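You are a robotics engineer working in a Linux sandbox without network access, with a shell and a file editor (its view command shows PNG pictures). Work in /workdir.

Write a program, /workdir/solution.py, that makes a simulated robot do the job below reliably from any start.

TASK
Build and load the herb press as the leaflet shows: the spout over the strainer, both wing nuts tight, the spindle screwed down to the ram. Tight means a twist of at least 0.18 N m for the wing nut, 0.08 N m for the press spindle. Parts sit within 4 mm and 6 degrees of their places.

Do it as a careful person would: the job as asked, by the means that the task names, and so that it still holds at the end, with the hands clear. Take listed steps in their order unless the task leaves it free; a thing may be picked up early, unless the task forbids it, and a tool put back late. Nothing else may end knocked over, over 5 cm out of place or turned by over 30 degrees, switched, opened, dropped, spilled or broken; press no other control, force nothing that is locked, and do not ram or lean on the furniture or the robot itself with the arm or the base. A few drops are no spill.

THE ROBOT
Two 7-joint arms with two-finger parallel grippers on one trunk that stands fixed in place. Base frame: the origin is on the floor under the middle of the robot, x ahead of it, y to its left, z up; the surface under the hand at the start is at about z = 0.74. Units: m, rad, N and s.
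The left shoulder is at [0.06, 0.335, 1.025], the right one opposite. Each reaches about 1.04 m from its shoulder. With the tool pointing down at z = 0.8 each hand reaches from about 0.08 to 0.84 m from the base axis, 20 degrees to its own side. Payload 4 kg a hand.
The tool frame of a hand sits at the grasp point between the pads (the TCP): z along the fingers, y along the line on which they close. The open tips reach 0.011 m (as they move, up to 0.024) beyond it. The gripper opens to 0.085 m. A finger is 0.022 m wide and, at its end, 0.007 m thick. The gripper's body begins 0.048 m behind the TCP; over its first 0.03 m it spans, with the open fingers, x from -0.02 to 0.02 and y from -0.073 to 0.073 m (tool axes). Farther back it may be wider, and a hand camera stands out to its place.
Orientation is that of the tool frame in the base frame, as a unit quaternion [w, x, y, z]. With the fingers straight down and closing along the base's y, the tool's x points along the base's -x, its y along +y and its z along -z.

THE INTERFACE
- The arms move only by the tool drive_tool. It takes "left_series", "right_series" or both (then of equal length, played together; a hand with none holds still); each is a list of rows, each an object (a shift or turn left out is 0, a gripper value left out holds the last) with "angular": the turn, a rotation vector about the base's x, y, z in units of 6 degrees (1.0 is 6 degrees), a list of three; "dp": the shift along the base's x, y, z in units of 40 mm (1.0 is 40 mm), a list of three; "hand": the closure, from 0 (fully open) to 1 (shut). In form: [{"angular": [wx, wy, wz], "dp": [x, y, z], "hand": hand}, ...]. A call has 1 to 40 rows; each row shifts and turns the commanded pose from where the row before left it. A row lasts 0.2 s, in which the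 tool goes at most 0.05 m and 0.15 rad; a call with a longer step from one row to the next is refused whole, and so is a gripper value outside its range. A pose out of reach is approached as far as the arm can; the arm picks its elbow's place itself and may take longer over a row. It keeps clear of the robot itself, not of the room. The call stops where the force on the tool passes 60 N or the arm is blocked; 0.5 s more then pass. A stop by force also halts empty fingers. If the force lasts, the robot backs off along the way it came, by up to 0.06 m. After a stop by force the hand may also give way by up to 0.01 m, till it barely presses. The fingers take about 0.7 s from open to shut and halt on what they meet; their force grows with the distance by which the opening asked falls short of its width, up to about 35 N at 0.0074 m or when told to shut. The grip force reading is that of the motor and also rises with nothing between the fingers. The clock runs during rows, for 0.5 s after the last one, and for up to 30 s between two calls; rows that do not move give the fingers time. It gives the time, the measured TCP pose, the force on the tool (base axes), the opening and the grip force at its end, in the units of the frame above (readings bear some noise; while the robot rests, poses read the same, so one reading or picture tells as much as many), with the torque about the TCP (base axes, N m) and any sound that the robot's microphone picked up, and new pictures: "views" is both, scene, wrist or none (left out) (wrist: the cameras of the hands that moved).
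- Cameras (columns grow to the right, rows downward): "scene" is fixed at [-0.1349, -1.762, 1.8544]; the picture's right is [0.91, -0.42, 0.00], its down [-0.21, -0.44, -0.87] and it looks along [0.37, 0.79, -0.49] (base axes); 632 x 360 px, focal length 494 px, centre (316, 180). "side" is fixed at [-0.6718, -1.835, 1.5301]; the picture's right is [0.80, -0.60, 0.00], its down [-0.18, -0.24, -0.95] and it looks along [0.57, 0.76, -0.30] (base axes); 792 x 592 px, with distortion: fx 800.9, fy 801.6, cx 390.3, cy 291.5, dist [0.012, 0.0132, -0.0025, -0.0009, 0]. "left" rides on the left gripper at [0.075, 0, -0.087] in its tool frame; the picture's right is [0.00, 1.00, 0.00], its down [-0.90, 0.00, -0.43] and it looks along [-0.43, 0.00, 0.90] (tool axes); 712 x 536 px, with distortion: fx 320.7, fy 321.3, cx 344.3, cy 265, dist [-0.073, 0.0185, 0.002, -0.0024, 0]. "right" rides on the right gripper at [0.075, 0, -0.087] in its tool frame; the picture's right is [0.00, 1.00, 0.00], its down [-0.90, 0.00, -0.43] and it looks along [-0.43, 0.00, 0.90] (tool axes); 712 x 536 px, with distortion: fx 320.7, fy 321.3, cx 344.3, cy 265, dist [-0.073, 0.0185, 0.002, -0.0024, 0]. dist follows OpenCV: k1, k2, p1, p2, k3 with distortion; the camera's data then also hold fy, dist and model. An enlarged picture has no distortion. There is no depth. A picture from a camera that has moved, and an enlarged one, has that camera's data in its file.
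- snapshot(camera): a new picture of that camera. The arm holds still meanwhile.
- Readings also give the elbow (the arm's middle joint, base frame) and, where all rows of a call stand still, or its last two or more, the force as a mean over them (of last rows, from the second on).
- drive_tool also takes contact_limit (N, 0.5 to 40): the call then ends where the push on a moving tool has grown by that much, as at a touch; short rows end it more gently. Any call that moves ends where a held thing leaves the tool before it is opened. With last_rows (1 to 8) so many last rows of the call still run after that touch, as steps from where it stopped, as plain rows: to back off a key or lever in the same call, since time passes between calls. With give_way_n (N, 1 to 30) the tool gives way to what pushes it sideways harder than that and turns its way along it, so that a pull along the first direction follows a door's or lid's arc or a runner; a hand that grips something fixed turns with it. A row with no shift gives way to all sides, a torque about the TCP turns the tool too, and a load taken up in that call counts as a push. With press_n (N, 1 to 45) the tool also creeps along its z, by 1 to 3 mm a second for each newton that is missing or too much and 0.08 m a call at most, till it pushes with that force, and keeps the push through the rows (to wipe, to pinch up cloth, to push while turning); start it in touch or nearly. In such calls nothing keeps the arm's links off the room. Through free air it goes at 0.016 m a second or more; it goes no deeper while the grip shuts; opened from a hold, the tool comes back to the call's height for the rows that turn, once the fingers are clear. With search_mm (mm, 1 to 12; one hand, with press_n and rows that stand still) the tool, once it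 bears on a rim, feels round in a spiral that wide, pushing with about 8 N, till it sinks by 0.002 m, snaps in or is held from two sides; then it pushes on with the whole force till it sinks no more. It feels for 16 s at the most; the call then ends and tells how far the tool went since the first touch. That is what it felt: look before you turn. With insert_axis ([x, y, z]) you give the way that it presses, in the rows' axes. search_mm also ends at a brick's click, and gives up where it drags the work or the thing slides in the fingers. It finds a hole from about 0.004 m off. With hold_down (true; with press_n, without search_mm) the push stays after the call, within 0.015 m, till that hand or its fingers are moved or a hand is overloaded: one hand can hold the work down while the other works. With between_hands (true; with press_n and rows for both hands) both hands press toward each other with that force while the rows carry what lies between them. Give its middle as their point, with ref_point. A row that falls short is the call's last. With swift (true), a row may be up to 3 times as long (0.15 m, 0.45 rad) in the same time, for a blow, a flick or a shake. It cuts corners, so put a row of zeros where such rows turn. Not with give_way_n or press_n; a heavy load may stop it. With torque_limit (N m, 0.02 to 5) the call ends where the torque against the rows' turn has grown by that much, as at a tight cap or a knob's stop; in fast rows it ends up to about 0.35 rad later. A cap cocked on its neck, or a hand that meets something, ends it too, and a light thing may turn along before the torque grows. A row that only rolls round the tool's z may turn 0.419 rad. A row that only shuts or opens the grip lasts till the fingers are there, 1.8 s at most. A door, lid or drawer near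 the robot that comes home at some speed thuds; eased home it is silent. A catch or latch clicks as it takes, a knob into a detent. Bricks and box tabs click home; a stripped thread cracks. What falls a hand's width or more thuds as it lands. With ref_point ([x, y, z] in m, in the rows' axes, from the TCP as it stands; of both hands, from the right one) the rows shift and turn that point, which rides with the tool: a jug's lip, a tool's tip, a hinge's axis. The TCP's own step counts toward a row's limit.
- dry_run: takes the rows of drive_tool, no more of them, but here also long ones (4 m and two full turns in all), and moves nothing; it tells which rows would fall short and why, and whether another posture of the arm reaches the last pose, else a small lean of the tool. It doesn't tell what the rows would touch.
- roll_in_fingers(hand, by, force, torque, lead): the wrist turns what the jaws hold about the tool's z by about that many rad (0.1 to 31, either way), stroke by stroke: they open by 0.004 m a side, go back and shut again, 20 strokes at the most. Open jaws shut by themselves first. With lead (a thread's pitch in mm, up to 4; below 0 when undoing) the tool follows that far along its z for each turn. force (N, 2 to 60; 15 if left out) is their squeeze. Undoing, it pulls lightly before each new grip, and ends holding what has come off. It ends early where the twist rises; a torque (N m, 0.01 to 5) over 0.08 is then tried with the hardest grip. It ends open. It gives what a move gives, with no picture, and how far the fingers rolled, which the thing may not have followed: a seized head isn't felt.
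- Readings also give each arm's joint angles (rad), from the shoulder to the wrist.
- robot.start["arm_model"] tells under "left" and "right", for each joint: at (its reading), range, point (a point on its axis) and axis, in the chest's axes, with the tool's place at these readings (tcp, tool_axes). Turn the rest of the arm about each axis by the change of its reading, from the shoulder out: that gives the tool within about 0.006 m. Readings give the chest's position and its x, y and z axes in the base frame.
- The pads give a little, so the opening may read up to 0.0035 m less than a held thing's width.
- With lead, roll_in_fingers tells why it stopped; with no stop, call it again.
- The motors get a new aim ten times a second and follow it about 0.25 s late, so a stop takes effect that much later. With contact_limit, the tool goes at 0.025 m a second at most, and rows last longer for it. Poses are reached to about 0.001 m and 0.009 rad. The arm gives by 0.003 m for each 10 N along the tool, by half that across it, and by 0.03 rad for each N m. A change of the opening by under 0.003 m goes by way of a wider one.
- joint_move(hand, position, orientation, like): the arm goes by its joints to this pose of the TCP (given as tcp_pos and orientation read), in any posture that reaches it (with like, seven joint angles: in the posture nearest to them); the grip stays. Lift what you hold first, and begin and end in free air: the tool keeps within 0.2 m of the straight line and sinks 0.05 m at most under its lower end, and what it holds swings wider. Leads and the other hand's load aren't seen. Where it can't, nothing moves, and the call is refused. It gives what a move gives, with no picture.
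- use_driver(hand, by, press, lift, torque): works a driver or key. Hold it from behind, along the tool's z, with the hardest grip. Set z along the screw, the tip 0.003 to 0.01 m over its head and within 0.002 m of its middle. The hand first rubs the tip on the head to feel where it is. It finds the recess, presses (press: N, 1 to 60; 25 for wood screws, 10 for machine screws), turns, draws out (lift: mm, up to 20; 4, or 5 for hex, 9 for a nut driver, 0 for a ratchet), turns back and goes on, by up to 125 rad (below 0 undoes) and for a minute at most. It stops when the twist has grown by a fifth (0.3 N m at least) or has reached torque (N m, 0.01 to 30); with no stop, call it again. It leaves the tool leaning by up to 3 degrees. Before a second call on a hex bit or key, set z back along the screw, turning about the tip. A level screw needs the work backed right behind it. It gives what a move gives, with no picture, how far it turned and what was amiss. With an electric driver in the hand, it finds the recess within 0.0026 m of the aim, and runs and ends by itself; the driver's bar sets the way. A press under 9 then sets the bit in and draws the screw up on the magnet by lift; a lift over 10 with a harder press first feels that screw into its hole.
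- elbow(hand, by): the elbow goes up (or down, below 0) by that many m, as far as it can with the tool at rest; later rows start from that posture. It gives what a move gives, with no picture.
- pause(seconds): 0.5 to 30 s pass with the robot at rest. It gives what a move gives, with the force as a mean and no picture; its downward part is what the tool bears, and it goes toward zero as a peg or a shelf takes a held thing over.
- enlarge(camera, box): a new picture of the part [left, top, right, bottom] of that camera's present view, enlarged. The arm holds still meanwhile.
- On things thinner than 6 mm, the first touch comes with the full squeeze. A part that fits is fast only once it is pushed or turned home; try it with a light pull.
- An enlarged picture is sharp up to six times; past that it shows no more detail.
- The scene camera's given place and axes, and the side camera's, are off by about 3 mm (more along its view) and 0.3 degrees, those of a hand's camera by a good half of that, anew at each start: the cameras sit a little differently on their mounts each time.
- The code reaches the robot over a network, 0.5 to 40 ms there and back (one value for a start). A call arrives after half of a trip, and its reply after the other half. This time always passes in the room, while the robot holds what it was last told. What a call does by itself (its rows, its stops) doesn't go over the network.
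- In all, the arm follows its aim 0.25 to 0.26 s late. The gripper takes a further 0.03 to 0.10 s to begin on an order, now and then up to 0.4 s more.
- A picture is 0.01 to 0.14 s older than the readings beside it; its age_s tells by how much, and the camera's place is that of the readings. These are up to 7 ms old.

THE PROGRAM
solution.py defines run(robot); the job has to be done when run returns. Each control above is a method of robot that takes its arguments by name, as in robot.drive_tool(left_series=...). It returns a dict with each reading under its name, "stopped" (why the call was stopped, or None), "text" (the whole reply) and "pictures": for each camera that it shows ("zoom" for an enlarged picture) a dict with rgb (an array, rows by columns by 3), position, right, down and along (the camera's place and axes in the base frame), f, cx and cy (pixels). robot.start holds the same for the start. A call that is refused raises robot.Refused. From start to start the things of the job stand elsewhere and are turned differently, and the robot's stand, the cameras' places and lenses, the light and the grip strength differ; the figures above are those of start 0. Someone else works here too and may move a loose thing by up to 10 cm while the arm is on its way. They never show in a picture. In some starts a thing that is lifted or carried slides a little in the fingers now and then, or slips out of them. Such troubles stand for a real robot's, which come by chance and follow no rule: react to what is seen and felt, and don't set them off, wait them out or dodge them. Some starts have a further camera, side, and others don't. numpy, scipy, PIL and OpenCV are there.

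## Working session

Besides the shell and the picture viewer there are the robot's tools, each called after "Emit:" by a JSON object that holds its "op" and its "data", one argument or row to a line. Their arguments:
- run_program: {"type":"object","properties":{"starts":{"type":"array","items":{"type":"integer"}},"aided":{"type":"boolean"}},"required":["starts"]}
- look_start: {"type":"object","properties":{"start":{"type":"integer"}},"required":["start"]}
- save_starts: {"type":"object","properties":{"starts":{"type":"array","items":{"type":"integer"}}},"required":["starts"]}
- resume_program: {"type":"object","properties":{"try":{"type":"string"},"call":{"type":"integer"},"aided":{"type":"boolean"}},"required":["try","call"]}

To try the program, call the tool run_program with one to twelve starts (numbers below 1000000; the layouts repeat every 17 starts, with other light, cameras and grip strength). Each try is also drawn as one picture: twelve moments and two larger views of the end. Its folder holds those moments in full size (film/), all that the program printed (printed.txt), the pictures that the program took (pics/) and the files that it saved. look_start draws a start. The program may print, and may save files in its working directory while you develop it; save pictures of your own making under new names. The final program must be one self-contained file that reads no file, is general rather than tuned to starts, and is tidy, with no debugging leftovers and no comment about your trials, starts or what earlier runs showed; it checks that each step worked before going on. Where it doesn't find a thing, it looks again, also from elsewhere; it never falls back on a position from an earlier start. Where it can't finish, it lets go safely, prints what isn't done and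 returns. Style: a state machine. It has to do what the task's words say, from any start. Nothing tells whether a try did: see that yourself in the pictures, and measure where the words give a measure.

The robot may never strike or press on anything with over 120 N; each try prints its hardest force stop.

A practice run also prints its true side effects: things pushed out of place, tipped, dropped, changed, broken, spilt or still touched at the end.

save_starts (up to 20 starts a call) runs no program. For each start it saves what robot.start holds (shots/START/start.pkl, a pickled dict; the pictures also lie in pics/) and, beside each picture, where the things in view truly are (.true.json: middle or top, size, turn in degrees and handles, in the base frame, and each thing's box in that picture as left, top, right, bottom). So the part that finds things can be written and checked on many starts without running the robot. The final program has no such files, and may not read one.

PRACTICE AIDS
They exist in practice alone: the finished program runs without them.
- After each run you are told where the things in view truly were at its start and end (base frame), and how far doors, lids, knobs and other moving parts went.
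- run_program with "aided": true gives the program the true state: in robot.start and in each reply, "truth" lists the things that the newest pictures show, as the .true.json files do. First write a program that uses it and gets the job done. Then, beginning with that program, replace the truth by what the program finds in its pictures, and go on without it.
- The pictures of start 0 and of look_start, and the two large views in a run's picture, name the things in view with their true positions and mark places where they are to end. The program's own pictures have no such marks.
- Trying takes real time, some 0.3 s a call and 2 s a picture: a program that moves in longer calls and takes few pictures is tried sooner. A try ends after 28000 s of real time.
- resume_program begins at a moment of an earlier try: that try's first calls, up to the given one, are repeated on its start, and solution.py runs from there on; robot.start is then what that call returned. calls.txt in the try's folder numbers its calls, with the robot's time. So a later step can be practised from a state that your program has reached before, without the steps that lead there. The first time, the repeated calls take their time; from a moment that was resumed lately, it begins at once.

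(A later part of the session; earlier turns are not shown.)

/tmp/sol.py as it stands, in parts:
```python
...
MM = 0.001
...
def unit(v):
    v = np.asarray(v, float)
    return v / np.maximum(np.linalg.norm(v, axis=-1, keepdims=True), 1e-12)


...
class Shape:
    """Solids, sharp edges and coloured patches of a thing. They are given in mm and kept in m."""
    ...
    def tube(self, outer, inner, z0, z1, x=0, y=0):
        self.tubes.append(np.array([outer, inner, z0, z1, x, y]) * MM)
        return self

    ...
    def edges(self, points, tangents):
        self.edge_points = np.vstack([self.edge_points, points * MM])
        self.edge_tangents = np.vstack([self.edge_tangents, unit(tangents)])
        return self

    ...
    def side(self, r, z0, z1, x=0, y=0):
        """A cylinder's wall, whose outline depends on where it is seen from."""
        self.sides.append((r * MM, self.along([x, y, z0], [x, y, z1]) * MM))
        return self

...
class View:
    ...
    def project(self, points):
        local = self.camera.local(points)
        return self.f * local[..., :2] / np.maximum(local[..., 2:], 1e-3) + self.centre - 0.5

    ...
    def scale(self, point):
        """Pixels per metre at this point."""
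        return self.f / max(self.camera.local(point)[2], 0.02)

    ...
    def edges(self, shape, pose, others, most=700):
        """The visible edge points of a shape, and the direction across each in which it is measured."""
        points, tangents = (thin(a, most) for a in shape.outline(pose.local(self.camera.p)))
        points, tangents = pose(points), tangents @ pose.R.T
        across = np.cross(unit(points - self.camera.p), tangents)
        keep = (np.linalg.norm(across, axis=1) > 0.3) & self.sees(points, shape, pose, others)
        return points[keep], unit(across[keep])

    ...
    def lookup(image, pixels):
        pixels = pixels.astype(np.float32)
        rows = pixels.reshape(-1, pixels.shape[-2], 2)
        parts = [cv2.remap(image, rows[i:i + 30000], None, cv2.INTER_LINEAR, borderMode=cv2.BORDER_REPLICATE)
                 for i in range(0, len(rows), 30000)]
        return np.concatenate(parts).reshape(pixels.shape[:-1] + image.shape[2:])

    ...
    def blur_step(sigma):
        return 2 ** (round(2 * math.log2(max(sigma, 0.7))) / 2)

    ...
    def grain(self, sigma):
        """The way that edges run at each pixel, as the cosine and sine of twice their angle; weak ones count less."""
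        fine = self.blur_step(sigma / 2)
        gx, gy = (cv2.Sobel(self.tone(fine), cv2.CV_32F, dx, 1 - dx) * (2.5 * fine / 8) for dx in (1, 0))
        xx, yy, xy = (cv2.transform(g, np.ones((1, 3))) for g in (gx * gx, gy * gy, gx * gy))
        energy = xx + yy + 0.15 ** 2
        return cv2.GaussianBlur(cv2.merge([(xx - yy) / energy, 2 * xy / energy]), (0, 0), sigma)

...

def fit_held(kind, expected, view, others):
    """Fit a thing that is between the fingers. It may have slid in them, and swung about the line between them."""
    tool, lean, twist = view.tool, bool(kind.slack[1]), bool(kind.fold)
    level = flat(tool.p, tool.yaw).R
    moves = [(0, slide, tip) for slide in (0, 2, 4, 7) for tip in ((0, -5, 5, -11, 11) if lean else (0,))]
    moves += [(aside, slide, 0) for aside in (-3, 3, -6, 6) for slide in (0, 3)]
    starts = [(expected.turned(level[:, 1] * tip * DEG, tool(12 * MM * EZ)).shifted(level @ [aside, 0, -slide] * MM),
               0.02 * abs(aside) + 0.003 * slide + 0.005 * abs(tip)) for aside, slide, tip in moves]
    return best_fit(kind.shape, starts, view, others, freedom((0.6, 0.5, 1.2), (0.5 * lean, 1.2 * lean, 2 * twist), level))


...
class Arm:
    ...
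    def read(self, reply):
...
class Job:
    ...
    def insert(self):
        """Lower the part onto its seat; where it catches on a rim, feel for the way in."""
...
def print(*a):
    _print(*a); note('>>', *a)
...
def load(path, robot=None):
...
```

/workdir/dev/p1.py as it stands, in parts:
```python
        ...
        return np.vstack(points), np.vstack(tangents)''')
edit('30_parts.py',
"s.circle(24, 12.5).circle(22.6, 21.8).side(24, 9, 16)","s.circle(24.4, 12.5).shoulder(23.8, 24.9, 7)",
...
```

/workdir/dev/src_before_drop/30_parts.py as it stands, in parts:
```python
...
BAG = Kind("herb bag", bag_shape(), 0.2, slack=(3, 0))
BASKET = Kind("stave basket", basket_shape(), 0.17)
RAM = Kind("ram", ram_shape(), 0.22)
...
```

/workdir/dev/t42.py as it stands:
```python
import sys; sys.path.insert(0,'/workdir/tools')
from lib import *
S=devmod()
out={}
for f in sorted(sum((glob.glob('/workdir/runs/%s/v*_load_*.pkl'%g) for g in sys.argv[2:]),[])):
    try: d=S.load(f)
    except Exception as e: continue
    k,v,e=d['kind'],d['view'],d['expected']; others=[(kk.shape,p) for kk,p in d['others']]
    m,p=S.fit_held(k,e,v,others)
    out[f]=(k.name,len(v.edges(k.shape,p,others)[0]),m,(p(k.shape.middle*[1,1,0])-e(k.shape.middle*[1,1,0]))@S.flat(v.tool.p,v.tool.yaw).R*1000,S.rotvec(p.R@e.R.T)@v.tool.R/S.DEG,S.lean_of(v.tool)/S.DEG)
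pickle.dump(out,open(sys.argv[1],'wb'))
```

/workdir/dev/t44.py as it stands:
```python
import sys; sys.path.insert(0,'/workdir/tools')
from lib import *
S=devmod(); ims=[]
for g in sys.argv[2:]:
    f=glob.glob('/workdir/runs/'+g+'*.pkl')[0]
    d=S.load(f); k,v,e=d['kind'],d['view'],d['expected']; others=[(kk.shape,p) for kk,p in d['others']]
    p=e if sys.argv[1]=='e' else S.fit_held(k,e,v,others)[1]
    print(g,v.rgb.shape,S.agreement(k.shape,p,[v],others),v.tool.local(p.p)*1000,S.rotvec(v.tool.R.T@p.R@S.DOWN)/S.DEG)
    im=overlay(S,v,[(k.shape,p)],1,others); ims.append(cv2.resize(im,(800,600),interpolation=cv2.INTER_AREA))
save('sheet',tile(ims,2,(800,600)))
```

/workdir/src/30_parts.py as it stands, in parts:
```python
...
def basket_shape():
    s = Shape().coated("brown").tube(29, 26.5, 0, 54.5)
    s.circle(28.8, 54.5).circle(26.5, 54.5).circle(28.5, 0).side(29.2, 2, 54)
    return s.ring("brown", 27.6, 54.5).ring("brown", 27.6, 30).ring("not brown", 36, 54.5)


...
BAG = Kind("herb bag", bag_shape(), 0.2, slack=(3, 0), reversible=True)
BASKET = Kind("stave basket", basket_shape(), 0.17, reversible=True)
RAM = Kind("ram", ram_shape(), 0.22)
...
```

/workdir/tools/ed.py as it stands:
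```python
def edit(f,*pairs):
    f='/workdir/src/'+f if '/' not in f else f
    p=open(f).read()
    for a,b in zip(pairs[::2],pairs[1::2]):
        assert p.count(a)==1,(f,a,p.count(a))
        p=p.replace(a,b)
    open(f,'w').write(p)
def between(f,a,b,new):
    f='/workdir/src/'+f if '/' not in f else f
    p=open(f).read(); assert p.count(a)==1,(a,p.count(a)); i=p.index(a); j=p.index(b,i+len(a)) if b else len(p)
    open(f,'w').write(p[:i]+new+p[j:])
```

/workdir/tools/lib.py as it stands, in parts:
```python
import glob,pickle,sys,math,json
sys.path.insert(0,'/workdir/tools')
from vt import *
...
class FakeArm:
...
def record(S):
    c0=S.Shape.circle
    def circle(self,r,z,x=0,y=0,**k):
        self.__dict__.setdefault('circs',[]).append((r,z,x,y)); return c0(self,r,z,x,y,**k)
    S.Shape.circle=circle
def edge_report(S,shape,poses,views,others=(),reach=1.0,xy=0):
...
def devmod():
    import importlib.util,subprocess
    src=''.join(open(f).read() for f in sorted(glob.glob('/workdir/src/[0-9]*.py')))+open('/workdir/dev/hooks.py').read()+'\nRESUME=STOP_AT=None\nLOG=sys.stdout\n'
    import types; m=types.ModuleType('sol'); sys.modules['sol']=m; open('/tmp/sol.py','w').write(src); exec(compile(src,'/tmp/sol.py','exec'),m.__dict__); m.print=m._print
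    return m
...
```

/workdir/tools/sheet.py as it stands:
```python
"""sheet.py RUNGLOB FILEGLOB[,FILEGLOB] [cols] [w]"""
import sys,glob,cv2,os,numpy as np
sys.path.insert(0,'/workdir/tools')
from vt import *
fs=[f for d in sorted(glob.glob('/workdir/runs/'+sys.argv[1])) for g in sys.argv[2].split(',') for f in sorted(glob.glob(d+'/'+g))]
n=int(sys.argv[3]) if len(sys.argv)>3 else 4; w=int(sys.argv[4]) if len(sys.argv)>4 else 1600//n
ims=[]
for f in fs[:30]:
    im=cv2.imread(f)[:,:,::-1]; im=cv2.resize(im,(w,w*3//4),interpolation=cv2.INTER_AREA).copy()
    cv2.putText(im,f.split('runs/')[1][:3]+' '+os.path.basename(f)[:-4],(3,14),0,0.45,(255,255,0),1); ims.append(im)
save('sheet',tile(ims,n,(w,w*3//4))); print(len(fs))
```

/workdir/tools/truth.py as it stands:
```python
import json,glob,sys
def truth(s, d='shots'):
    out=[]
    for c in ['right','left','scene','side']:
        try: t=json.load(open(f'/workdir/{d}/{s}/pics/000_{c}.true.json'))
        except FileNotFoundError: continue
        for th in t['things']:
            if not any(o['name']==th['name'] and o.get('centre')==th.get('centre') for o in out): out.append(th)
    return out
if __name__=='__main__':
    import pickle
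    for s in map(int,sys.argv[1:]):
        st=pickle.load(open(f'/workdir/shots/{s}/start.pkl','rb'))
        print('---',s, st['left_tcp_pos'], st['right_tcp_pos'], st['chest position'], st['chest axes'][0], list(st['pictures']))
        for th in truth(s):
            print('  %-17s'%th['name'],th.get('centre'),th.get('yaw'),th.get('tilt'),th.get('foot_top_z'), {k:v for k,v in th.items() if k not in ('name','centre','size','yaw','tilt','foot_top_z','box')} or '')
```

View /workdir/view/sheet.png

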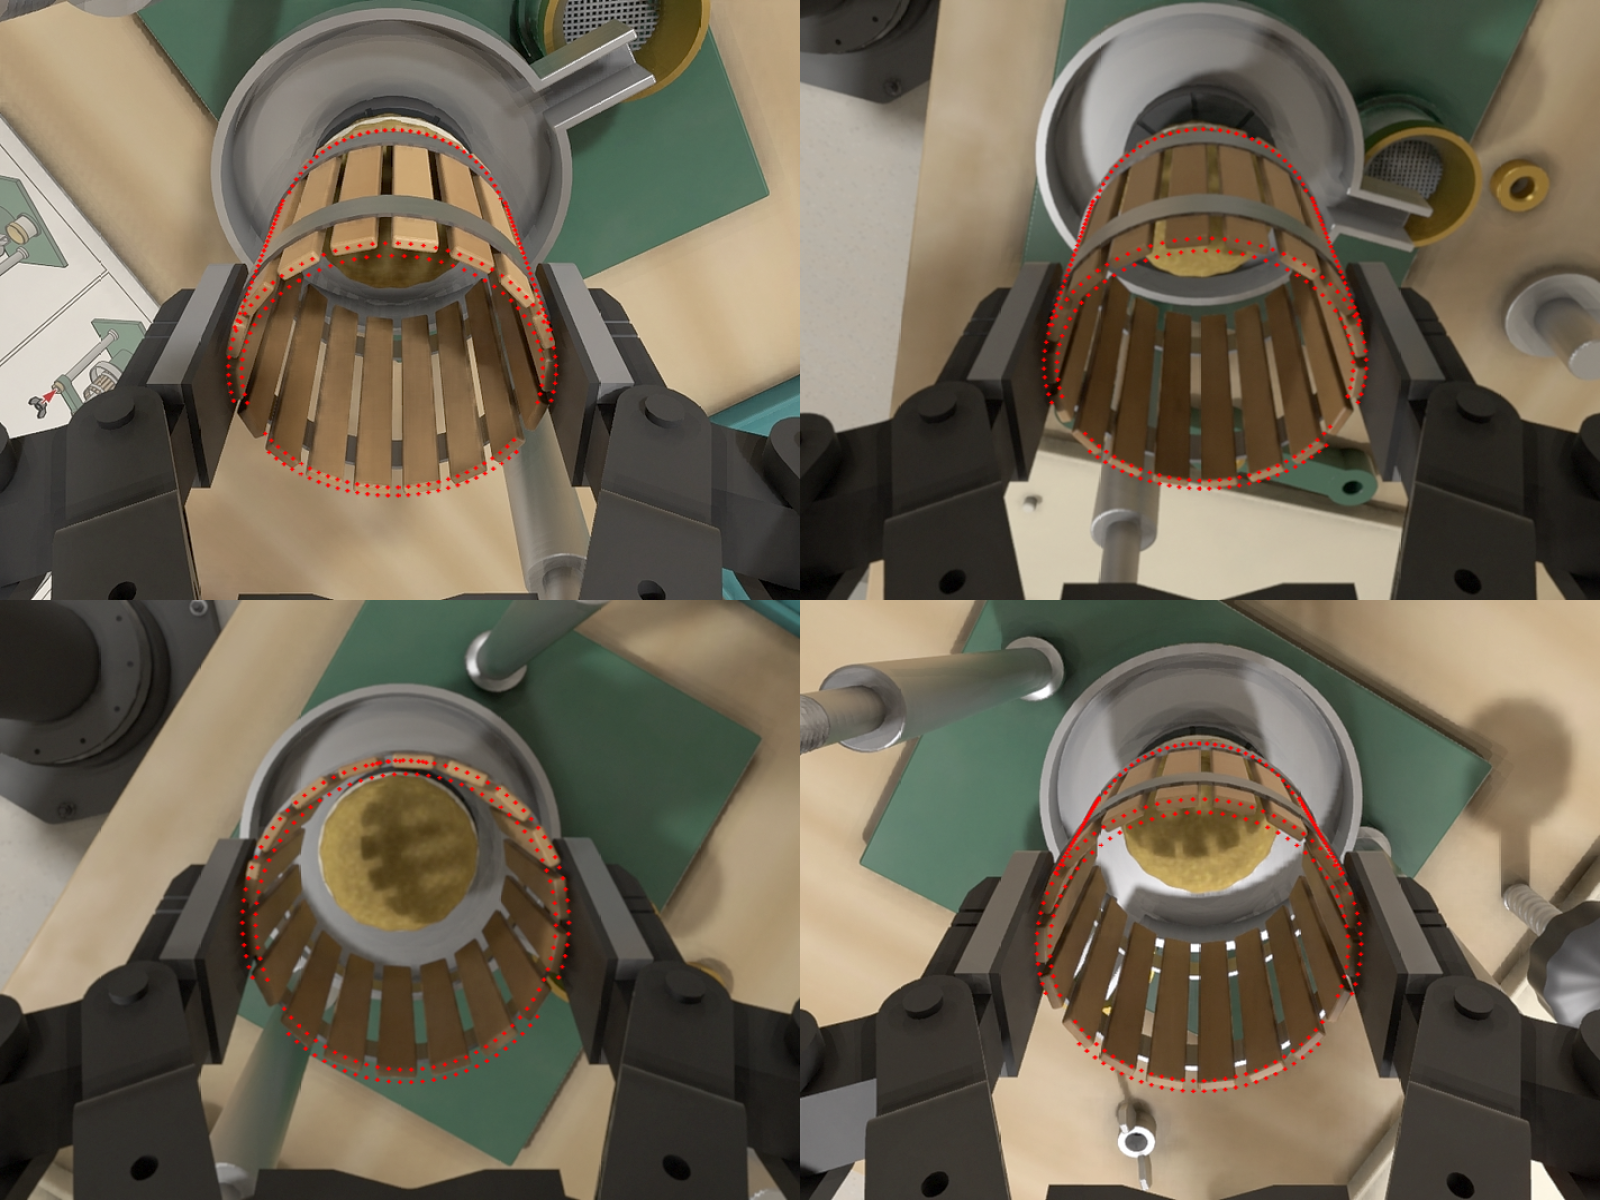

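```bash
cd /workdir; cat > dev/t45.py <<'E'
import sys; sys.path.insert(0,'/workdir/tools')
from lib import *
S=devmod(); MM=S.MM
D=[]
for f in sorted(sum((glob.glob('/workdir/runs/%s/v*_%s_basket.pkl'%(g,n)) for g in('024*','030*','033*') for n in('load','sight','check')),[])):
    d=S.load(f)
    if 'load' in f:
        if '033_start30' in f and int(f.split('/v')[-1][:3])<180 and 'v147' not in f: continue
        if D and D[-1][0].rsplit('/',1)[0]==f.rsplit('/',1)[0] and 'load' in D[-1][0]: continue
    D.append((f,d['view'],d['expected'] if 'load' in f else d['pose'],[(kk.shape,p) for kk,p in d['others']]))
for sel in ('load','sight'):
  print(sel,sum(sel in d[0] for d in D))
  for r in (29.2,26.5):
    row=[]
    for z in np.arange(-1,57,0.5):
        s=S.Shape().tube(29,26.5,0,54.5).circle(r,z)
        a=[]
        for f,v,p,o in D:
            if sel not in f: continue
            pts,ac=v.edges(s,p,o)
            if len(pts)<8: continue
            px=v.project(pts); u,w=S.unit(v.project(pts+MM*ac)-px).T
            g=v.lookup(v.grain(v.blur_step(0.2*MM*v.scale(p.p))),px)
            a.append((g[:,0]*(u*u-w*w)+g[:,1]*2*u*w).mean())
        row.append((z,np.mean(a) if a else 0))
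    print(r,' '.join('%.1f:%.2f'%row[i] for i in range(1,len(row)-1) if row[i][1]>0.05 and row[i][1]>=max(row[i-1][1],row[i+1][1])))
E
python dev/t45.py
```

```text
load 15
29.2 0.0:0.36 4.0:0.39 11.5:0.45 25.0:0.14 27.5:0.14 31.5:0.15 38.5:0.29 46.0:0.45 54.0:0.29
26.5 0.0:0.47 43.0:0.06 50.5:0.12 54.5:0.29
sight 32
29.2 3.5:0.47 10.0:0.48 13.0:0.46 25.5:0.23 38.0:0.43 45.0:0.52 47.0:0.51 53.5:0.31
26.5 3.0:0.28 10.5:0.10 17.0:0.08 20.5:0.06 36.5:0.06 44.5:0.11 46.0:0.11 55.0:0.38
```

```bash
cd /workdir; cat > dev/t46.py <<'E'
exec(open('/workdir/dev/t45.py').read().split("for sel in")[0])
record(S)
s=S.Shape().tube(29,26.5,0,54.5).circle(28.8,54.5).circle(26.5,54.5).circle(26.5,0).side(29.2,2,54)
for z in (3.8,11,38.4,45.6): s.circle(29.3,z)
for sel in ('load','sight','check',''):
    print(sel); d=[x for x in D if sel in x[0]]
    edge_report(S,s,[x[2] for x in d],[x[1] for x in d],reach=0.8)
E
python dev/t46.py; python tools/sheet.py '03[03]_start3[01]' 'v1[0-9]*sight_basket.jpg' 4 400
```

```text
load
    circle 26.5 0 0 0 | n 590 dr 0.14 dz -0.03 con 0.42 inl 0.59
    circle 26.5 54.5 0 0 | n 1199 dr 0.19 dz -0.13 con 0.62 inl 0.59
    circle 28.8 54.5 0 0 | n 1208 dr 0.13 dz -0.23 con 0.51 inl 0.59
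    circle 29.3 11 0 0 | n 536 dr 0.09 dz 1.09 con 0.61 inl 0.64
    circle 29.3 3.8 0 0 | n 535 dr 0.09 dz 0.46 con 0.43 inl 0.55
    circle 29.3 38.4 0 0 | n 538 dr 0.27 dz 0.59 con 0.51 inl 0.56
    circle 29.3 45.6 0 0 | n 561 dr 0.13 dz 0.86 con 0.88 inl 0.64
    side 29.2 0 0 0 | n 602 dr 0.06 dz 0.00 con 0.88 inl 0.66
sight
    circle 26.5 0 0 0 | n 1541 dr 0.28 dz -0.39 con 0.28 inl 0.73
    circle 26.5 54.5 0 0 | n 2656 dr 0.29 dz -0.31 con 0.69 inl 0.70
    circle 28.8 54.5 0 0 | n 2880 dr 0.12 dz -0.47 con 0.36 inl 0.73
    circle 29.3 11 0 0 | n 1139 dr -0.03 dz -0.10 con 0.55 inl 0.71
    circle 29.3 3.8 0 0 | n 1138 dr -0.06 dz -0.43 con 0.46 inl 0.67
    circle 29.3 38.4 0 0 | n 1194 dr 0.02 dz -0.29 con 0.51 inl 0.64
    circle 29.3 45.6 0 0 | n 1286 dr -0.00 dz 0.19 con 0.70 inl 0.73
    side 29.2 0 0 0 | n 798 dr -0.02 dz -0.00 con 0.70 inl 0.73
check
    circle 26.5 0 0 0 | n 664 dr -0.00 dz 0.23 con 0.12 inl 0.41
    circle 26.5 54.5 0 0 | n 1162 dr 0.18 dz 0.05 con 0.75 inl 0.68
    circle 28.8 54.5 0 0 | n 1260 dr 0.11 dz 0.06 con 0.52 inl 0.63
    circle 29.3 11 0 0 | n 498 dr -0.05 dz -0.17 con 0.44 inl 0.64
    circle 29.3 3.8 0 0 | n 498 dr -0.09 dz -0.77 con 0.46 inl 0.63
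    circle 29.3 38.4 0 0 | n 509 dr -0.00 dz 0.03 con 0.43 inl 0.61
    circle 29.3 45.6 0 0 | n 559 dr 0.02 dz 0.71 con 0.53 inl 0.64
    side 29.2 0 0 0 | n 416 dr -0.13 dz -0.00 con 0.48 inl 0.73

    circle 26.5 0 0 0 | n 2795 dr 0.22 dz -0.22 con 0.26 inl 0.62
    circle 26.5 54.5 0 0 | n 5017 dr 0.24 dz -0.18 con 0.69 inl 0.67
    circle 28.8 54.5 0 0 | n 5348 dr 0.12 dz -0.30 con 0.42 inl 0.66
    circle 29.3 11 0 0 | n 2173 dr 0.00 dz 0.31 con 0.53 inl 0.67
    circle 29.3 3.8 0 0 | n 2171 dr -0.04 dz -0.26 con 0.45 inl 0.62
    circle 29.3 38.4 0 0 | n 2241 dr 0.06 dz -0.04 con 0.49 inl 0.60
    circle 29.3 45.6 0 0 | n 2406 dr 0.03 dz 0.51 con 0.68 inl 0.68
    side 29.2 0 0 0 | n 1816 dr -0.02 dz -0.00 con 0.69 inl 0.68
10
```

View /workdir/view/sheet.png

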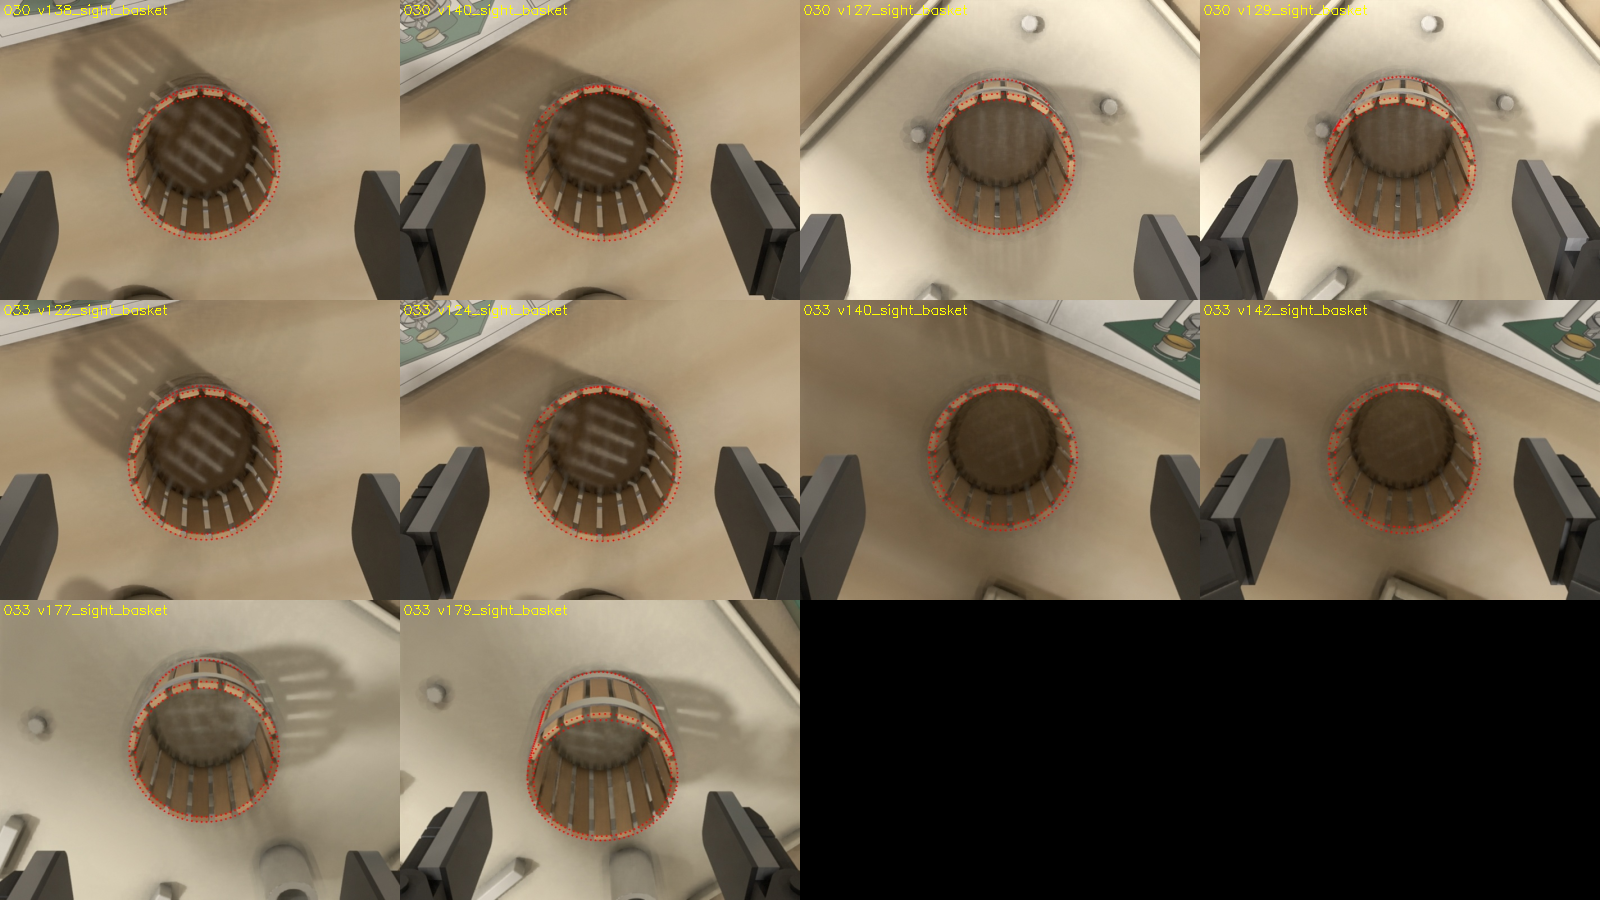

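```bash
cd /workdir; python - <<'E'
import sys; sys.path.insert(0,'/workdir/tools')
from ed import *
edit('30_parts.py','''    s.circle(28.8, 54.5).circle(26.5, 54.5).circle(28.5, 0).side(29.2, 2, 54)
''','''    s.circle(28.9, 54.3).circle(26.7, 54.3).circle(26.7, 0).side(29.2, 2, 54)
    for hoop_edge in (3.6, 11.3, 38.4, 46.1):
        s.circle(29.3, hoop_edge)
''','basket_shape(), 0.17, reversible=True)','basket_shape(), 0.17)')
E
sed -i "s#v\*_load_\*.pkl'%g#v*_load_%s.pkl'%(g,os.environ.get('K','*'))#; s/^import sys;/import sys,os;/" dev/t42.py
K=basket python dev/t42.py /tmp/new2.pkl '024*' '030*' '033*'
python - <<'E'
import pickle,numpy as np
np.set_printoptions(precision=1,suppress=True,linewidth=200)
for f,v in pickle.load(open('/tmp/new2.pkl','rb')).items():
    print(f[14:-16],'%d %.2f %s %s lean %.0f'%v[1:])
E
cat dev/t10.py
```

```text
024_start24/v122 397 0.38 [-0.2 -0.1 -0.2] [0.  0.1 0. ] lean 12
024_start24/v124 393 0.38 [-0.1 -0.1 -0.2] [0.1 0.2 0. ] lean 12
024_start25/v123 403 0.40 [-0.  -0.2  0.1] [-0.1 -0.1  0. ] lean 0
024_start25/v125 400 0.41 [-0.1 -0.1 -0.1] [-0.1 -0.1  0. ] lean 0
024_start25/v127 424 0.28 [-0.1 -0.   0. ] [ 0.  -0.4  0. ] lean 1
024_start26/v126 398 0.42 [-0.1 -0.1  0.3] [-0.1  0.  -0. ] lean 12
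024_start26/v128 397 0.46 [-0.  -0.   0.4] [-0.   0.1 -0. ] lean 12
024_start29/v128 400 0.41 [-0.2  0.   0. ] [ 0.  -0.1  0. ] lean 0
024_start29/v130 400 0.42 [-0.2  0.1  0.1] [ 0.  -0.1 -0. ] lean 0
030_start27/v131 388 0.37 [0.1 0.  0.3] [-0.   0.3 -0. ] lean 12
030_start27/v133 388 0.39 [ 0.2 -0.   0. ] [ 0.   0.3 -0. ] lean 12
030_start28/v118 410 0.45 [ 0.3  0.  -0. ] [ 0.  -0.3 -0. ] lean 0
030_start28/v120 410 0.44 [ 0.2  0.  -0. ] [-0.   0.1 -0. ] lean 0
030_start30/v146 320 0.31 [-0.  -0.1 -1.6] [-0.  -0.2 -0. ] lean 24
030_start30/v148 316 0.34 [ 0.  -0.1 -0.6] [-0.   0.2 -0. ] lean 24
030_start31/v135 404 0.45 [-0.   0.   0.2] [-0.1 -0.2 -0. ] lean 12
030_start31/v138 403 0.33 [-0.1 -0.   0.4] [ 0.  -0.2  0. ] lean 12
030_start32/v123 394 0.45 [-0.2  0.1 -0.1] [-0.  -0.2 -0. ] lean 12
030_start32/v125 391 0.46 [-0.1  0.1  0. ] [-0.  0. -0.] lean 13
030_start33/v135 391 0.42 [ 0.2 -0.1  0.1] [-0.  -0.2 -0. ] lean 0
030_start33/v137 393 0.42 [0.1 0.  0. ] [0.  0.2 0. ] lean 1
033_start27/v162 403 0.34 [0.1 0.  0.2] [-0.  -0.1  0. ] lean 12
033_start27/v164 398 0.44 [ 0.1 -0.   0.1] [-0.   0.1  0. ] lean 12
033_start30/v147 316 0.32 [-0.5 -0.   0. ] [ 0.  -0.1  0. ] lean 24
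033_start30/v149 313 0.34 [-3.6 -0.1  0.1] [-0.  -0.3 -0. ] lean 24
033_start30/v151 249 0.19 [3.8 0.  1.2] [ 0. -5. -0.] lean 24
033_start30/v158 253 0.12 [ 3.6  0.  -2.8] [-0. -5. -0.] lean 24
033_start30/v160 264 0.14 [0.1 0.  0.1] [ 0.  -0.1  0. ] lean 24
033_start30/v165 193 0.07 [8.3 0.  0.6] [  0.  -11.1   0. ] lean 24
033_start30/v170 250 0.10 [0.1 0.1 0.1] [ 0.  -0.2  0. ] lean 29
033_start30/v186 399 0.47 [-0.   0.  -0.1] [-0.1 -0.  -0. ] lean 0
033_start30/v188 421 0.25 [ 0.  -0.  -3.8] [-0.1 -0.2 -0. ] lean 0
033_start34/v141 308 0.33 [-0.3 -0.1  0.3] [ 0.  -0.3  0. ] lean 24
033_start34/v143 308 0.39 [-4.2 -0.2  0.8] [0.  4.8 0. ] lean 29
033_start35/v139 404 0.38 [ 0.   0.  -1.7] [-0.  -0.5 -0. ] lean 0
033_start35/v141 404 0.38 [ 0.   0.  -1.8] [-0.  -0.5 -0. ] lean 0
import sys; sys.path.insert(0,'/workdir/tools')
from lib import *
S=build('60'); from built import *
import time
np.set_printoptions(precision=1,suppress=True,linewidth=150)
K=dict(frame=FRAME,teal=TEAL_TRAY,cream=CREAM_TRAY,cup=CUP,strainer=STRAINER,pan=PAN,disc=DISC,bag=BAG,basket=BASKET,ram=RAM,beam=BEAM,collar=COLLAR,nut=NUT,spindle=SPINDLE)
for s in map(int,sys.argv[1:]):
    V=pickle.load(open(f'data/survey{s}.pkl','rb')); t0=time.time()
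    arms={h:FakeArm(S,h) for h in('left','right')}
    views=[View(z,arms[h]) for h,z,p,R,g in V]
    for a in arms.values(): a.wood=wood_tone([v for v in views if v.arm is a])
    T=[(K[true_pose(S,t)[0]],true_pose(S,t)[1],t['tilt']) for t in truth(s) if t['name'] in NAMES]
    others=[]; line=[]; table=table_outline(views)
    for k in FIXTURES+(PAN,BEAM,DISC,SPINDLE,BAG,STRAINER,CUP,BASKET,RAM,COLLAR,NUT):
        t1=time.time(); c=search(k,views,others,table,wanted=k.count)
        if k is FRAME:
            for a in arms.values(): calibrate(a,k.shape,c[0][1],[v for v in views if v.arm is a],[])
        others+=[(k.shape,p) for q,p in c[:k.count]]
        tr=[(p,tl) for kk,p,tl in T if kk is k]; good=[];bad=[]
        for q,p in c:
            d=[(np.linalg.norm((p(k.shape.middle)-x(k.shape.middle))[:2])*1000,x,tl) for x,tl in tr]
            if d and min(d,key=lambda e:e[0])[0]<8:
                e,x,tl=min(d,key=lambda e:e[0]); dy=abs(wrap((p.yaw-x.yaw)*k.fold)/max(k.fold,1))/DEG
                if dy<30: good.append('%.2f(%.1f z%.1f y%.0f t%.0f/%d)'%(q,e,(p.p[2]-x.p[2])*1000,dy,angle_between(p.axis,EZ)/DEG,tl)); continue
            bad.append('%.2f'%q+(str((p.p[:2]*100).round())+'%.0f'%(p.yaw/DEG) if not bad else ''))
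        line.append(f"{k.name.split()[-1]} {' '.join(good)}{' MISS' if len(good)<len(tr) else ''}{' x'+bad[0] if bad else ''}")
    print(s,'%.0fs'%(time.time()-t0),'; '.join(line),flush=True)
```

```bash
cd /workdir; python - <<'E'
import pickle,numpy as np
np.set_printoptions(precision=1,suppress=True,linewidth=200)
for f,v in pickle.load(open('/tmp/new.pkl','rb')).items():
    if v[0]!='stave basket' and (v[2]<0.3 or v[1]<60 or np.linalg.norm(v[3])>1.8): print(f[14:-4],'%d %.2f %s %s lean %.0f'%v[1:])
E
(python dev/t10.py 0 3 7 9 12 15 | grep -o 'basket[^;]*' | tr '\n' ';') 2>&1
```

```text
024_start24/v105_load_bag 61 0.55 [ 0.2 -0.1 -1.9] [-0.  0. -0.] lean 24
024_start26/v107_load_bag 62 0.57 [ 0.   0.  -2.1] [0. 0. 0.] lean 12
024_start26/v295_load_nut 115 0.26 [ 0.  -0.   0.2] [-0.6  0.2 -1.4] lean 24
024_start29/v072_load_pan 183 0.62 [-2.5 -0.3 -0.5] [ 0.   0.7 -0. ] lean 0
030_start27/v301_load_ram 116 0.49 [-0.2  0.  -3.9] [-0.   0.1 -0. ] lean 0
030_start30/v129_load_bag 50 0.60 [ 0.3 -0.1 -5.7] [-0.  0.  0.] lean 24
030_start30/v131_load_bag 50 0.64 [ 0.  -0.1  0.1] [-0.  0.  0.] lean 24
030_start32/v072_load_pan 182 0.55 [-2.9 -0.2 -3.4] [ 0.   0.2 -0. ] lean 0
030_start32/v104_load_bag 56 0.62 [-0.1 -0.   0.2] [ 0. -0. -0.] lean 12
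030_start32/v106_load_bag 56 0.62 [-0.1  0.   0.1] [ 0. -0. -0.] lean 12
030_start32/v268_load_nut 141 0.39 [ 0.  -0.  -1.9] [-0.   0.1 -0. ] lean 0
030_start33/v264_load_collar 104 0.39 [6.  0.  0.2] [ 0.   0.1 -0. ] lean 24
033_start27/v039_load_cup 163 0.44 [-0.3  0.  -2.2] [0. 0. 0.] lean 1
033_start27/v072_load_pan 185 0.55 [-0.6  0.1 -2. ] [ 0.  -0.3  0. ] lean 0
033_start30/v073_load_pan 207 0.56 [-0.3  0.  -2. ] [ 0.  -0.4 -0.6] lean 0
033_start30/v205_load_ram 116 0.60 [ 0.1 -0.  -4. ] [-0.   0.1 -0. ] lean 12
033_start30/v278_load_nut 175 0.14 [1.4 0.  0. ] [ 0.  -5.   0.7] lean 0
033_start34/v239_load_collar 115 0.44 [ 3.  -0.1 -2.6] [-0.  -0.2 -0. ] lean 12
033_start34/v337_load_nut 8 0.32 [-0.1 -0.  -0.4] [ 0. -0. -0.] lean 0
033_start35/v071_load_pan 213 0.64 [ 0.3  0.2 -1.9] [0.  0.1 0.2] lean 0
basket 0.31(2.9 z-0.7 y0 t3/0);basket 0.28(2.5 z-0.4 y0 t4/0);basket 0.21(0.7 z-3.0 y0 t3/0);basket 0.38(0.3 z-0.3 y0 t2/0);basket 0.22(1.0 z-0.7 y0 t0/0);basket 0.27(0.7 z-0.1 y0 t2/0);
```

```bash
cd /workdir; python dev/t44.py f 033_start30/v278_load 033_start34/v337_load 033_start34/v239_load 030_start33/v264_load 030_start30/v129_load 033_start30/v205_load; grep -v '^      \.' runs/033_start34/log.txt | grep -B8 -A8 'load 0.32' | cut -c1-150 | head -40
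```

```text
033_start30/v278_load (539, 712, 3) 0.16841821215539057 [-0.6429  0.0434 27.6559] [-3.9619 -3.973  90.6222]
033_start34/v337_load (539, 712, 3) 0.3249687338532569 [-14.7229  -0.0033  35.6807] [ 0.0002 -0.0141 -0.    ]
033_start34/v239_load (539, 712, 3) 0.5146460885984272 [-7.4782 -0.1046 28.461 ] [ -0.006  -12.2217  -0.0003]
030_start33/v264_load (539, 712, 3) 0.5151132230511376 [ 1.7884  0.04   28.737 ] [ 0.0021 24.0823 -0.0005]
030_start30/v129_load (539, 712, 3) 0.6367034267592969 [10.1796 -0.0701 32.8333] [-0. 24.  0.]
033_start30/v205_load (539, 712, 3) 0.6116645639292372 [-8.0347 -0.0256 51.1792] [ -0.0199 -11.9039  -0.0019]
```

View /workdir/view/sheet.png

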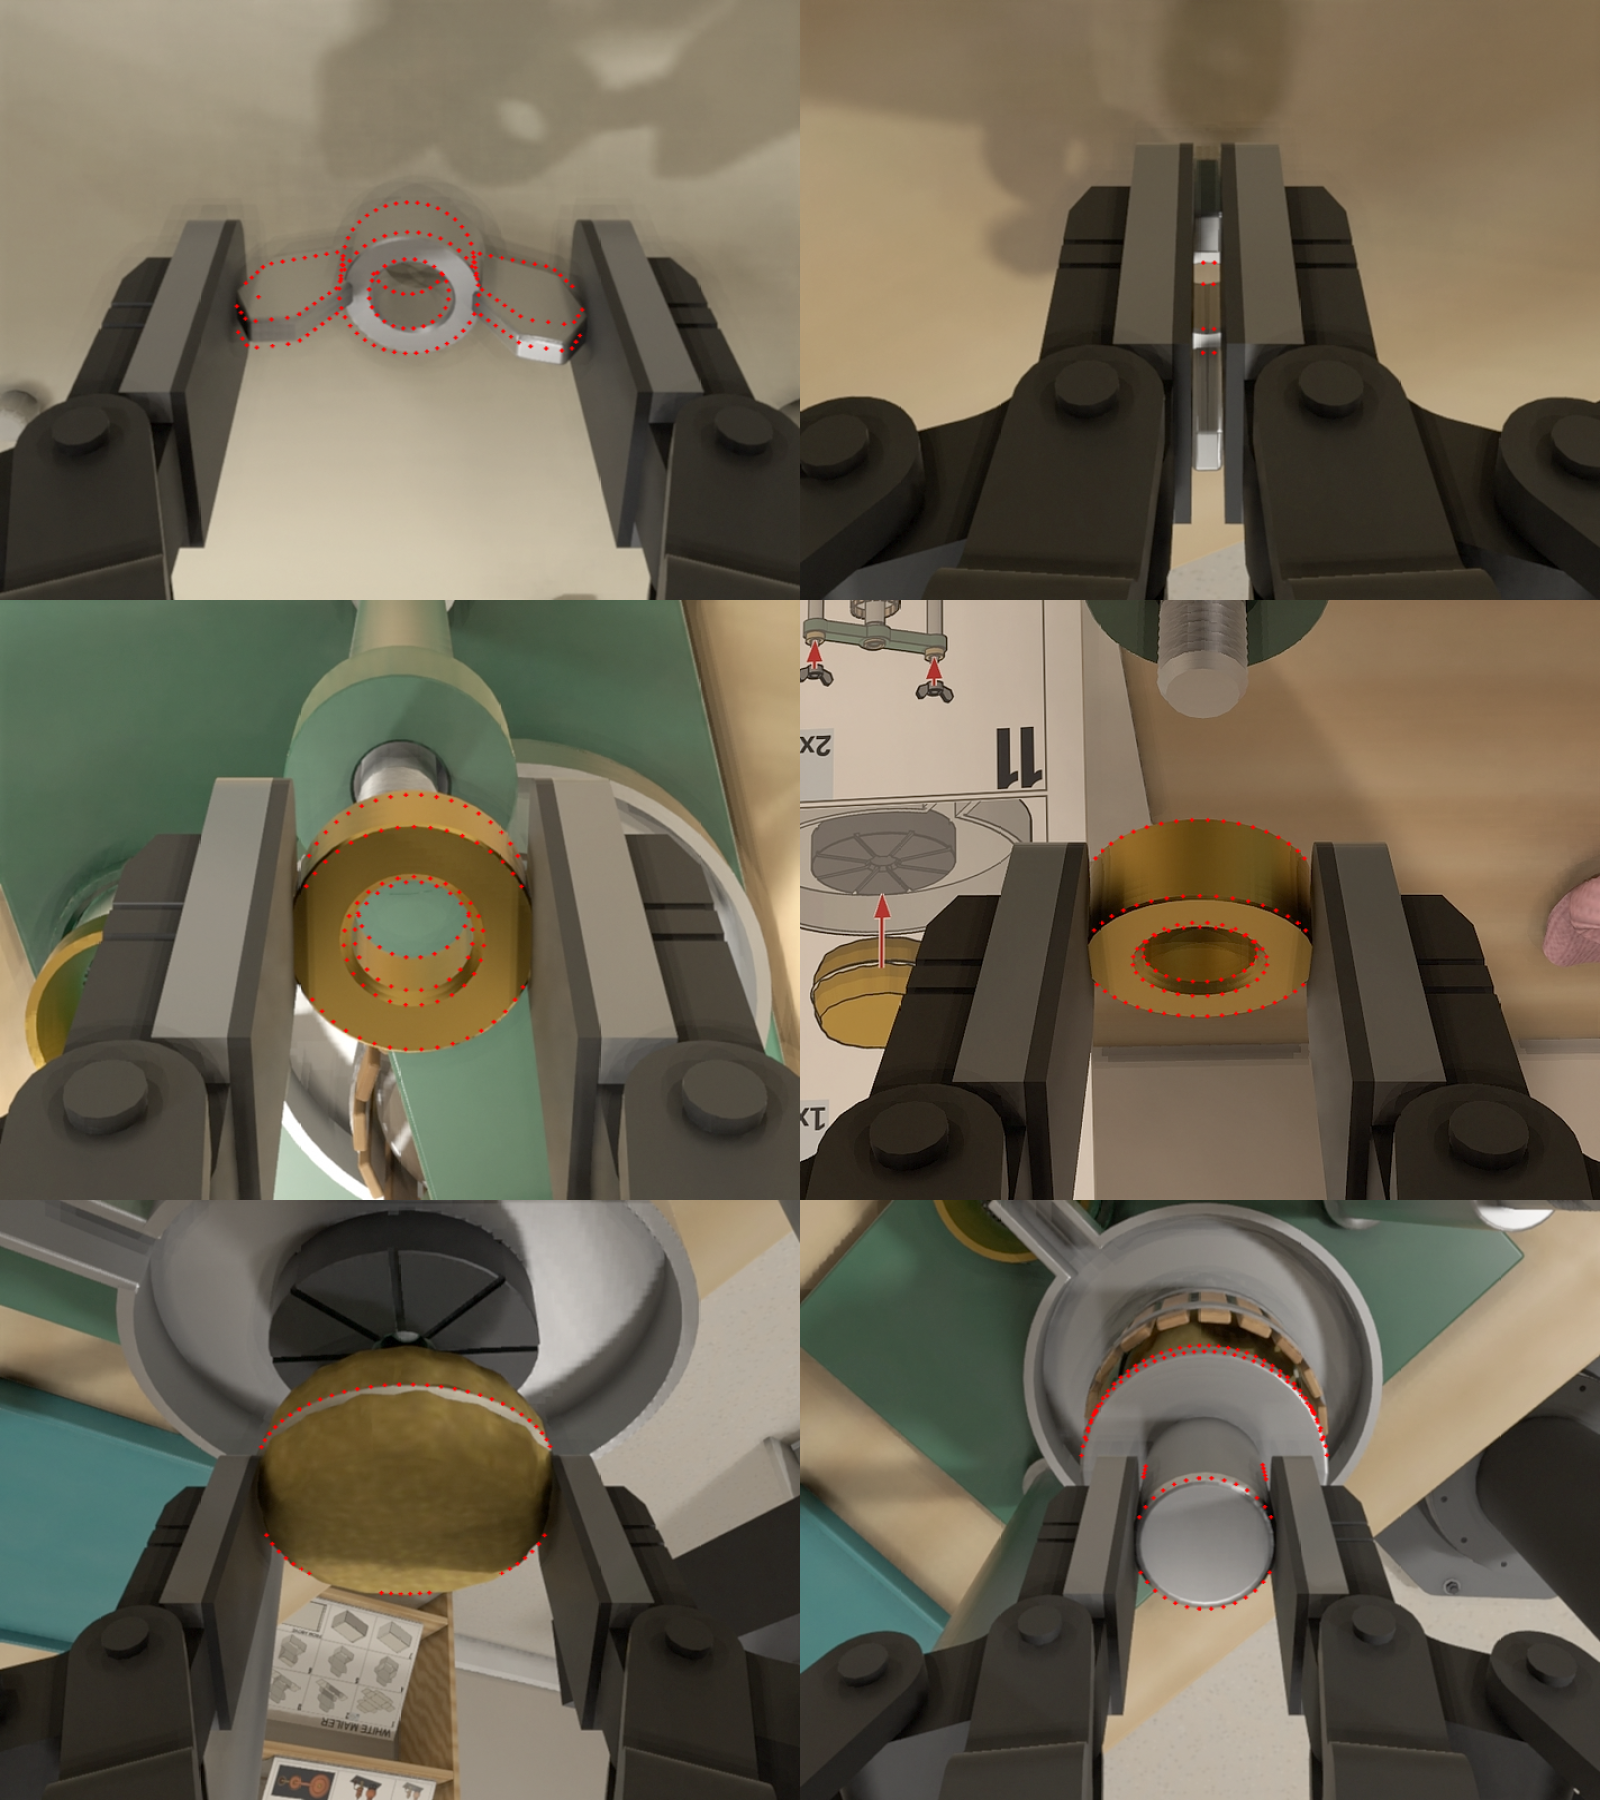

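```bash
cd /workdir; grep -v '^      \.' runs/033_start27/log.txt | awk '/## APPROACH drain disc/{p=1} p{print} /the drain disc is in place/{exit}' | grep -v 'resting\|fallen' | cut -c1-150; grep -h '^lowered' runs/03[03]*/log.txt | awk '{gsub(/\]/,"",$4); printf "%.1f ", $4}'
```

```text
## APPROACH drain disc call 78 real 279 cpu 56
sight drain disc 0.371 [0.59 -0.72 2.38] 0.686 0.682
   at [0.3269 0.3426 0.7450] yaw 0.0 tilt 0 views 3 0.373
plan left cost 6.96 grip 5.5 0.0504 direct True open 0.0644 yaw 135 lean 12
## GRASP drain disc call 81 real 289 cpu 60
sight drain disc 0.335 [0.36 0.08 0.05] 0.644 0.658
   at [0.3271 0.3427 0.7450] yaw 0.0 tilt 0 views 4 0.33
>> grasp: the fingers did not close on the drain disc as expected
## RECOVER drain disc call 85 real 299 cpu 61
## FIND drain disc call 87 real 302 cpu 61
track drain disc [0.3275 0.3451 0.7451] 0.551 [0.3277 0.3447 0.7506] tilt 0.821
## CHOOSE  call 95 real 335 cpu 72
plan left cost 7.53 grip 5.5 0.0504 direct True open 0.0644 yaw 136 lean 12
## APPROACH drain disc call 95 real 340 cpu 76
sight drain disc 0.325 [1.0629 -0.4429 0.9809] 0.622 0.655
   at [0.3280 0.3446 0.7450] yaw 136.2 tilt 0 views 3 0.317
plan left cost 7.55 grip 5.5 0.0504 direct True open 0.0644 yaw 136 lean 12
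## GRASP drain disc call 98 real 358 cpu 82
sight drain disc 0.358 [0.25 -0.13 0.05] 0.652 0.664
   at [0.3280 0.3446 0.7450] yaw 136.2 tilt 0 views 4 0.356
## CARRY drain disc call 104 real 369 cpu 83
aim 0.592
carry True [0.5389 -0.0538 0.8071] tool yaw 70.1
>> carry: the left arm was stopped: stopped in row 3 (left hand): the held thing left the tool; the commanded pose is now the measured one
## RECOVER drain disc call 105 real 370 cpu 83
## FIND drain disc call 107 real 372 cpu 83
track drain disc [0.3245 0.3411 0.7452] 0.563 [0.3243 0.3413 0.7504] tilt 0.294
## CHOOSE  call 115 real 400 cpu 92
plan left cost 7.22 grip 5.5 0.0504 direct True open 0.0644 yaw 137 lean 12
## APPROACH drain disc call 115 real 405 cpu 96
sight drain disc 0.41 [0.65 -0.22 0.32] 0.625 0.663
   at [0.3245 0.3412 0.7450] yaw -178.2 tilt 0 views 3 0.375
plan left cost 7.21 grip 5.5 0.0504 direct True open 0.0644 yaw 137 lean 12
## GRASP drain disc call 118 real 419 cpu 101
sight drain disc 0.312 [0.23 -0.41 -0.06] 0.61 0.665
   at [0.3245 0.3411 0.7450] yaw -178.2 tilt 0 views 4 0.284
## CARRY drain disc call 123 real 428 cpu 102
aim 2.9
carry True [0.5389 -0.0538 0.8071] tool yaw 70.1
## ALIGN drain disc call 124 real 433 cpu 102
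frame 0.437 [-0.29 0.24 -0.00] 0.0553
load 0.488 [0.33 0.07 0.47] [0.00 -0.13 -0.00]
load 0.411 [0.15 0.07 -0.05] [0.02 -0.42 -0.00]
## INSERT drain disc call 129 real 447 cpu 105
lowered [0.29 0.28 0.46]
## CHECK drain disc call 132 real 452 cpu 105
check 0.493 [0.18 0.30 0.54] 0.177 -135
>> the drain disc is in place
0.1 -0.8 -1.5 0.6 1.3 1.1 1.0 0.6 -0.0 17.2 0.1 0.1 -0.4 -1.1 0.7 1.5 1.1 1.1 0.1 -0.2 -0.4 0.4 0.1 -0.3 -0.1 -0.4 -1.3 1.1 1.0 1.9 -0.2 0.5 -0.2 15.2 0.3 0.1 0.2 -0.1 -0.7 1.3 1.0 -5.8 0.9 0.1 2.6 -0.2 0.1 0.6 -0.1 0.1 0.0 -0.3 -1.2 1.5 1.4 1.3 -0.1 0.5 -0.3 15.4 -0.1 0.0 -0.5 0.4 0.1 -1.8 0.6 1.3 1.2 0.9 0.3 0.2 -0.2 -0.2 0.0 -0.2 0.1 -1.3 -0.7 0.5 1.0 1.2 0.7 0.6 -0.4 -0.3 0.1 -0.2 -0.1 0.1 0.1 -0.4 -1.1 -0.1 1.2 37.2 25.4 5.6 1.6 -2.8 0.6 0.2 2.4 -0.2 0.6 0.1 -0.2 0.2 -1.8 0.2 -0.3 -1.6 1.4 1.5 14.1 0.9 0.4 0.1 -2.5 0.6 0.4 0.1 -0.3 0.5 -0.2 -1.9 1.0 1.3 1.2 1.0 31.6 0.4 15.5 0.0 0.2 -0.0 0.1 
```

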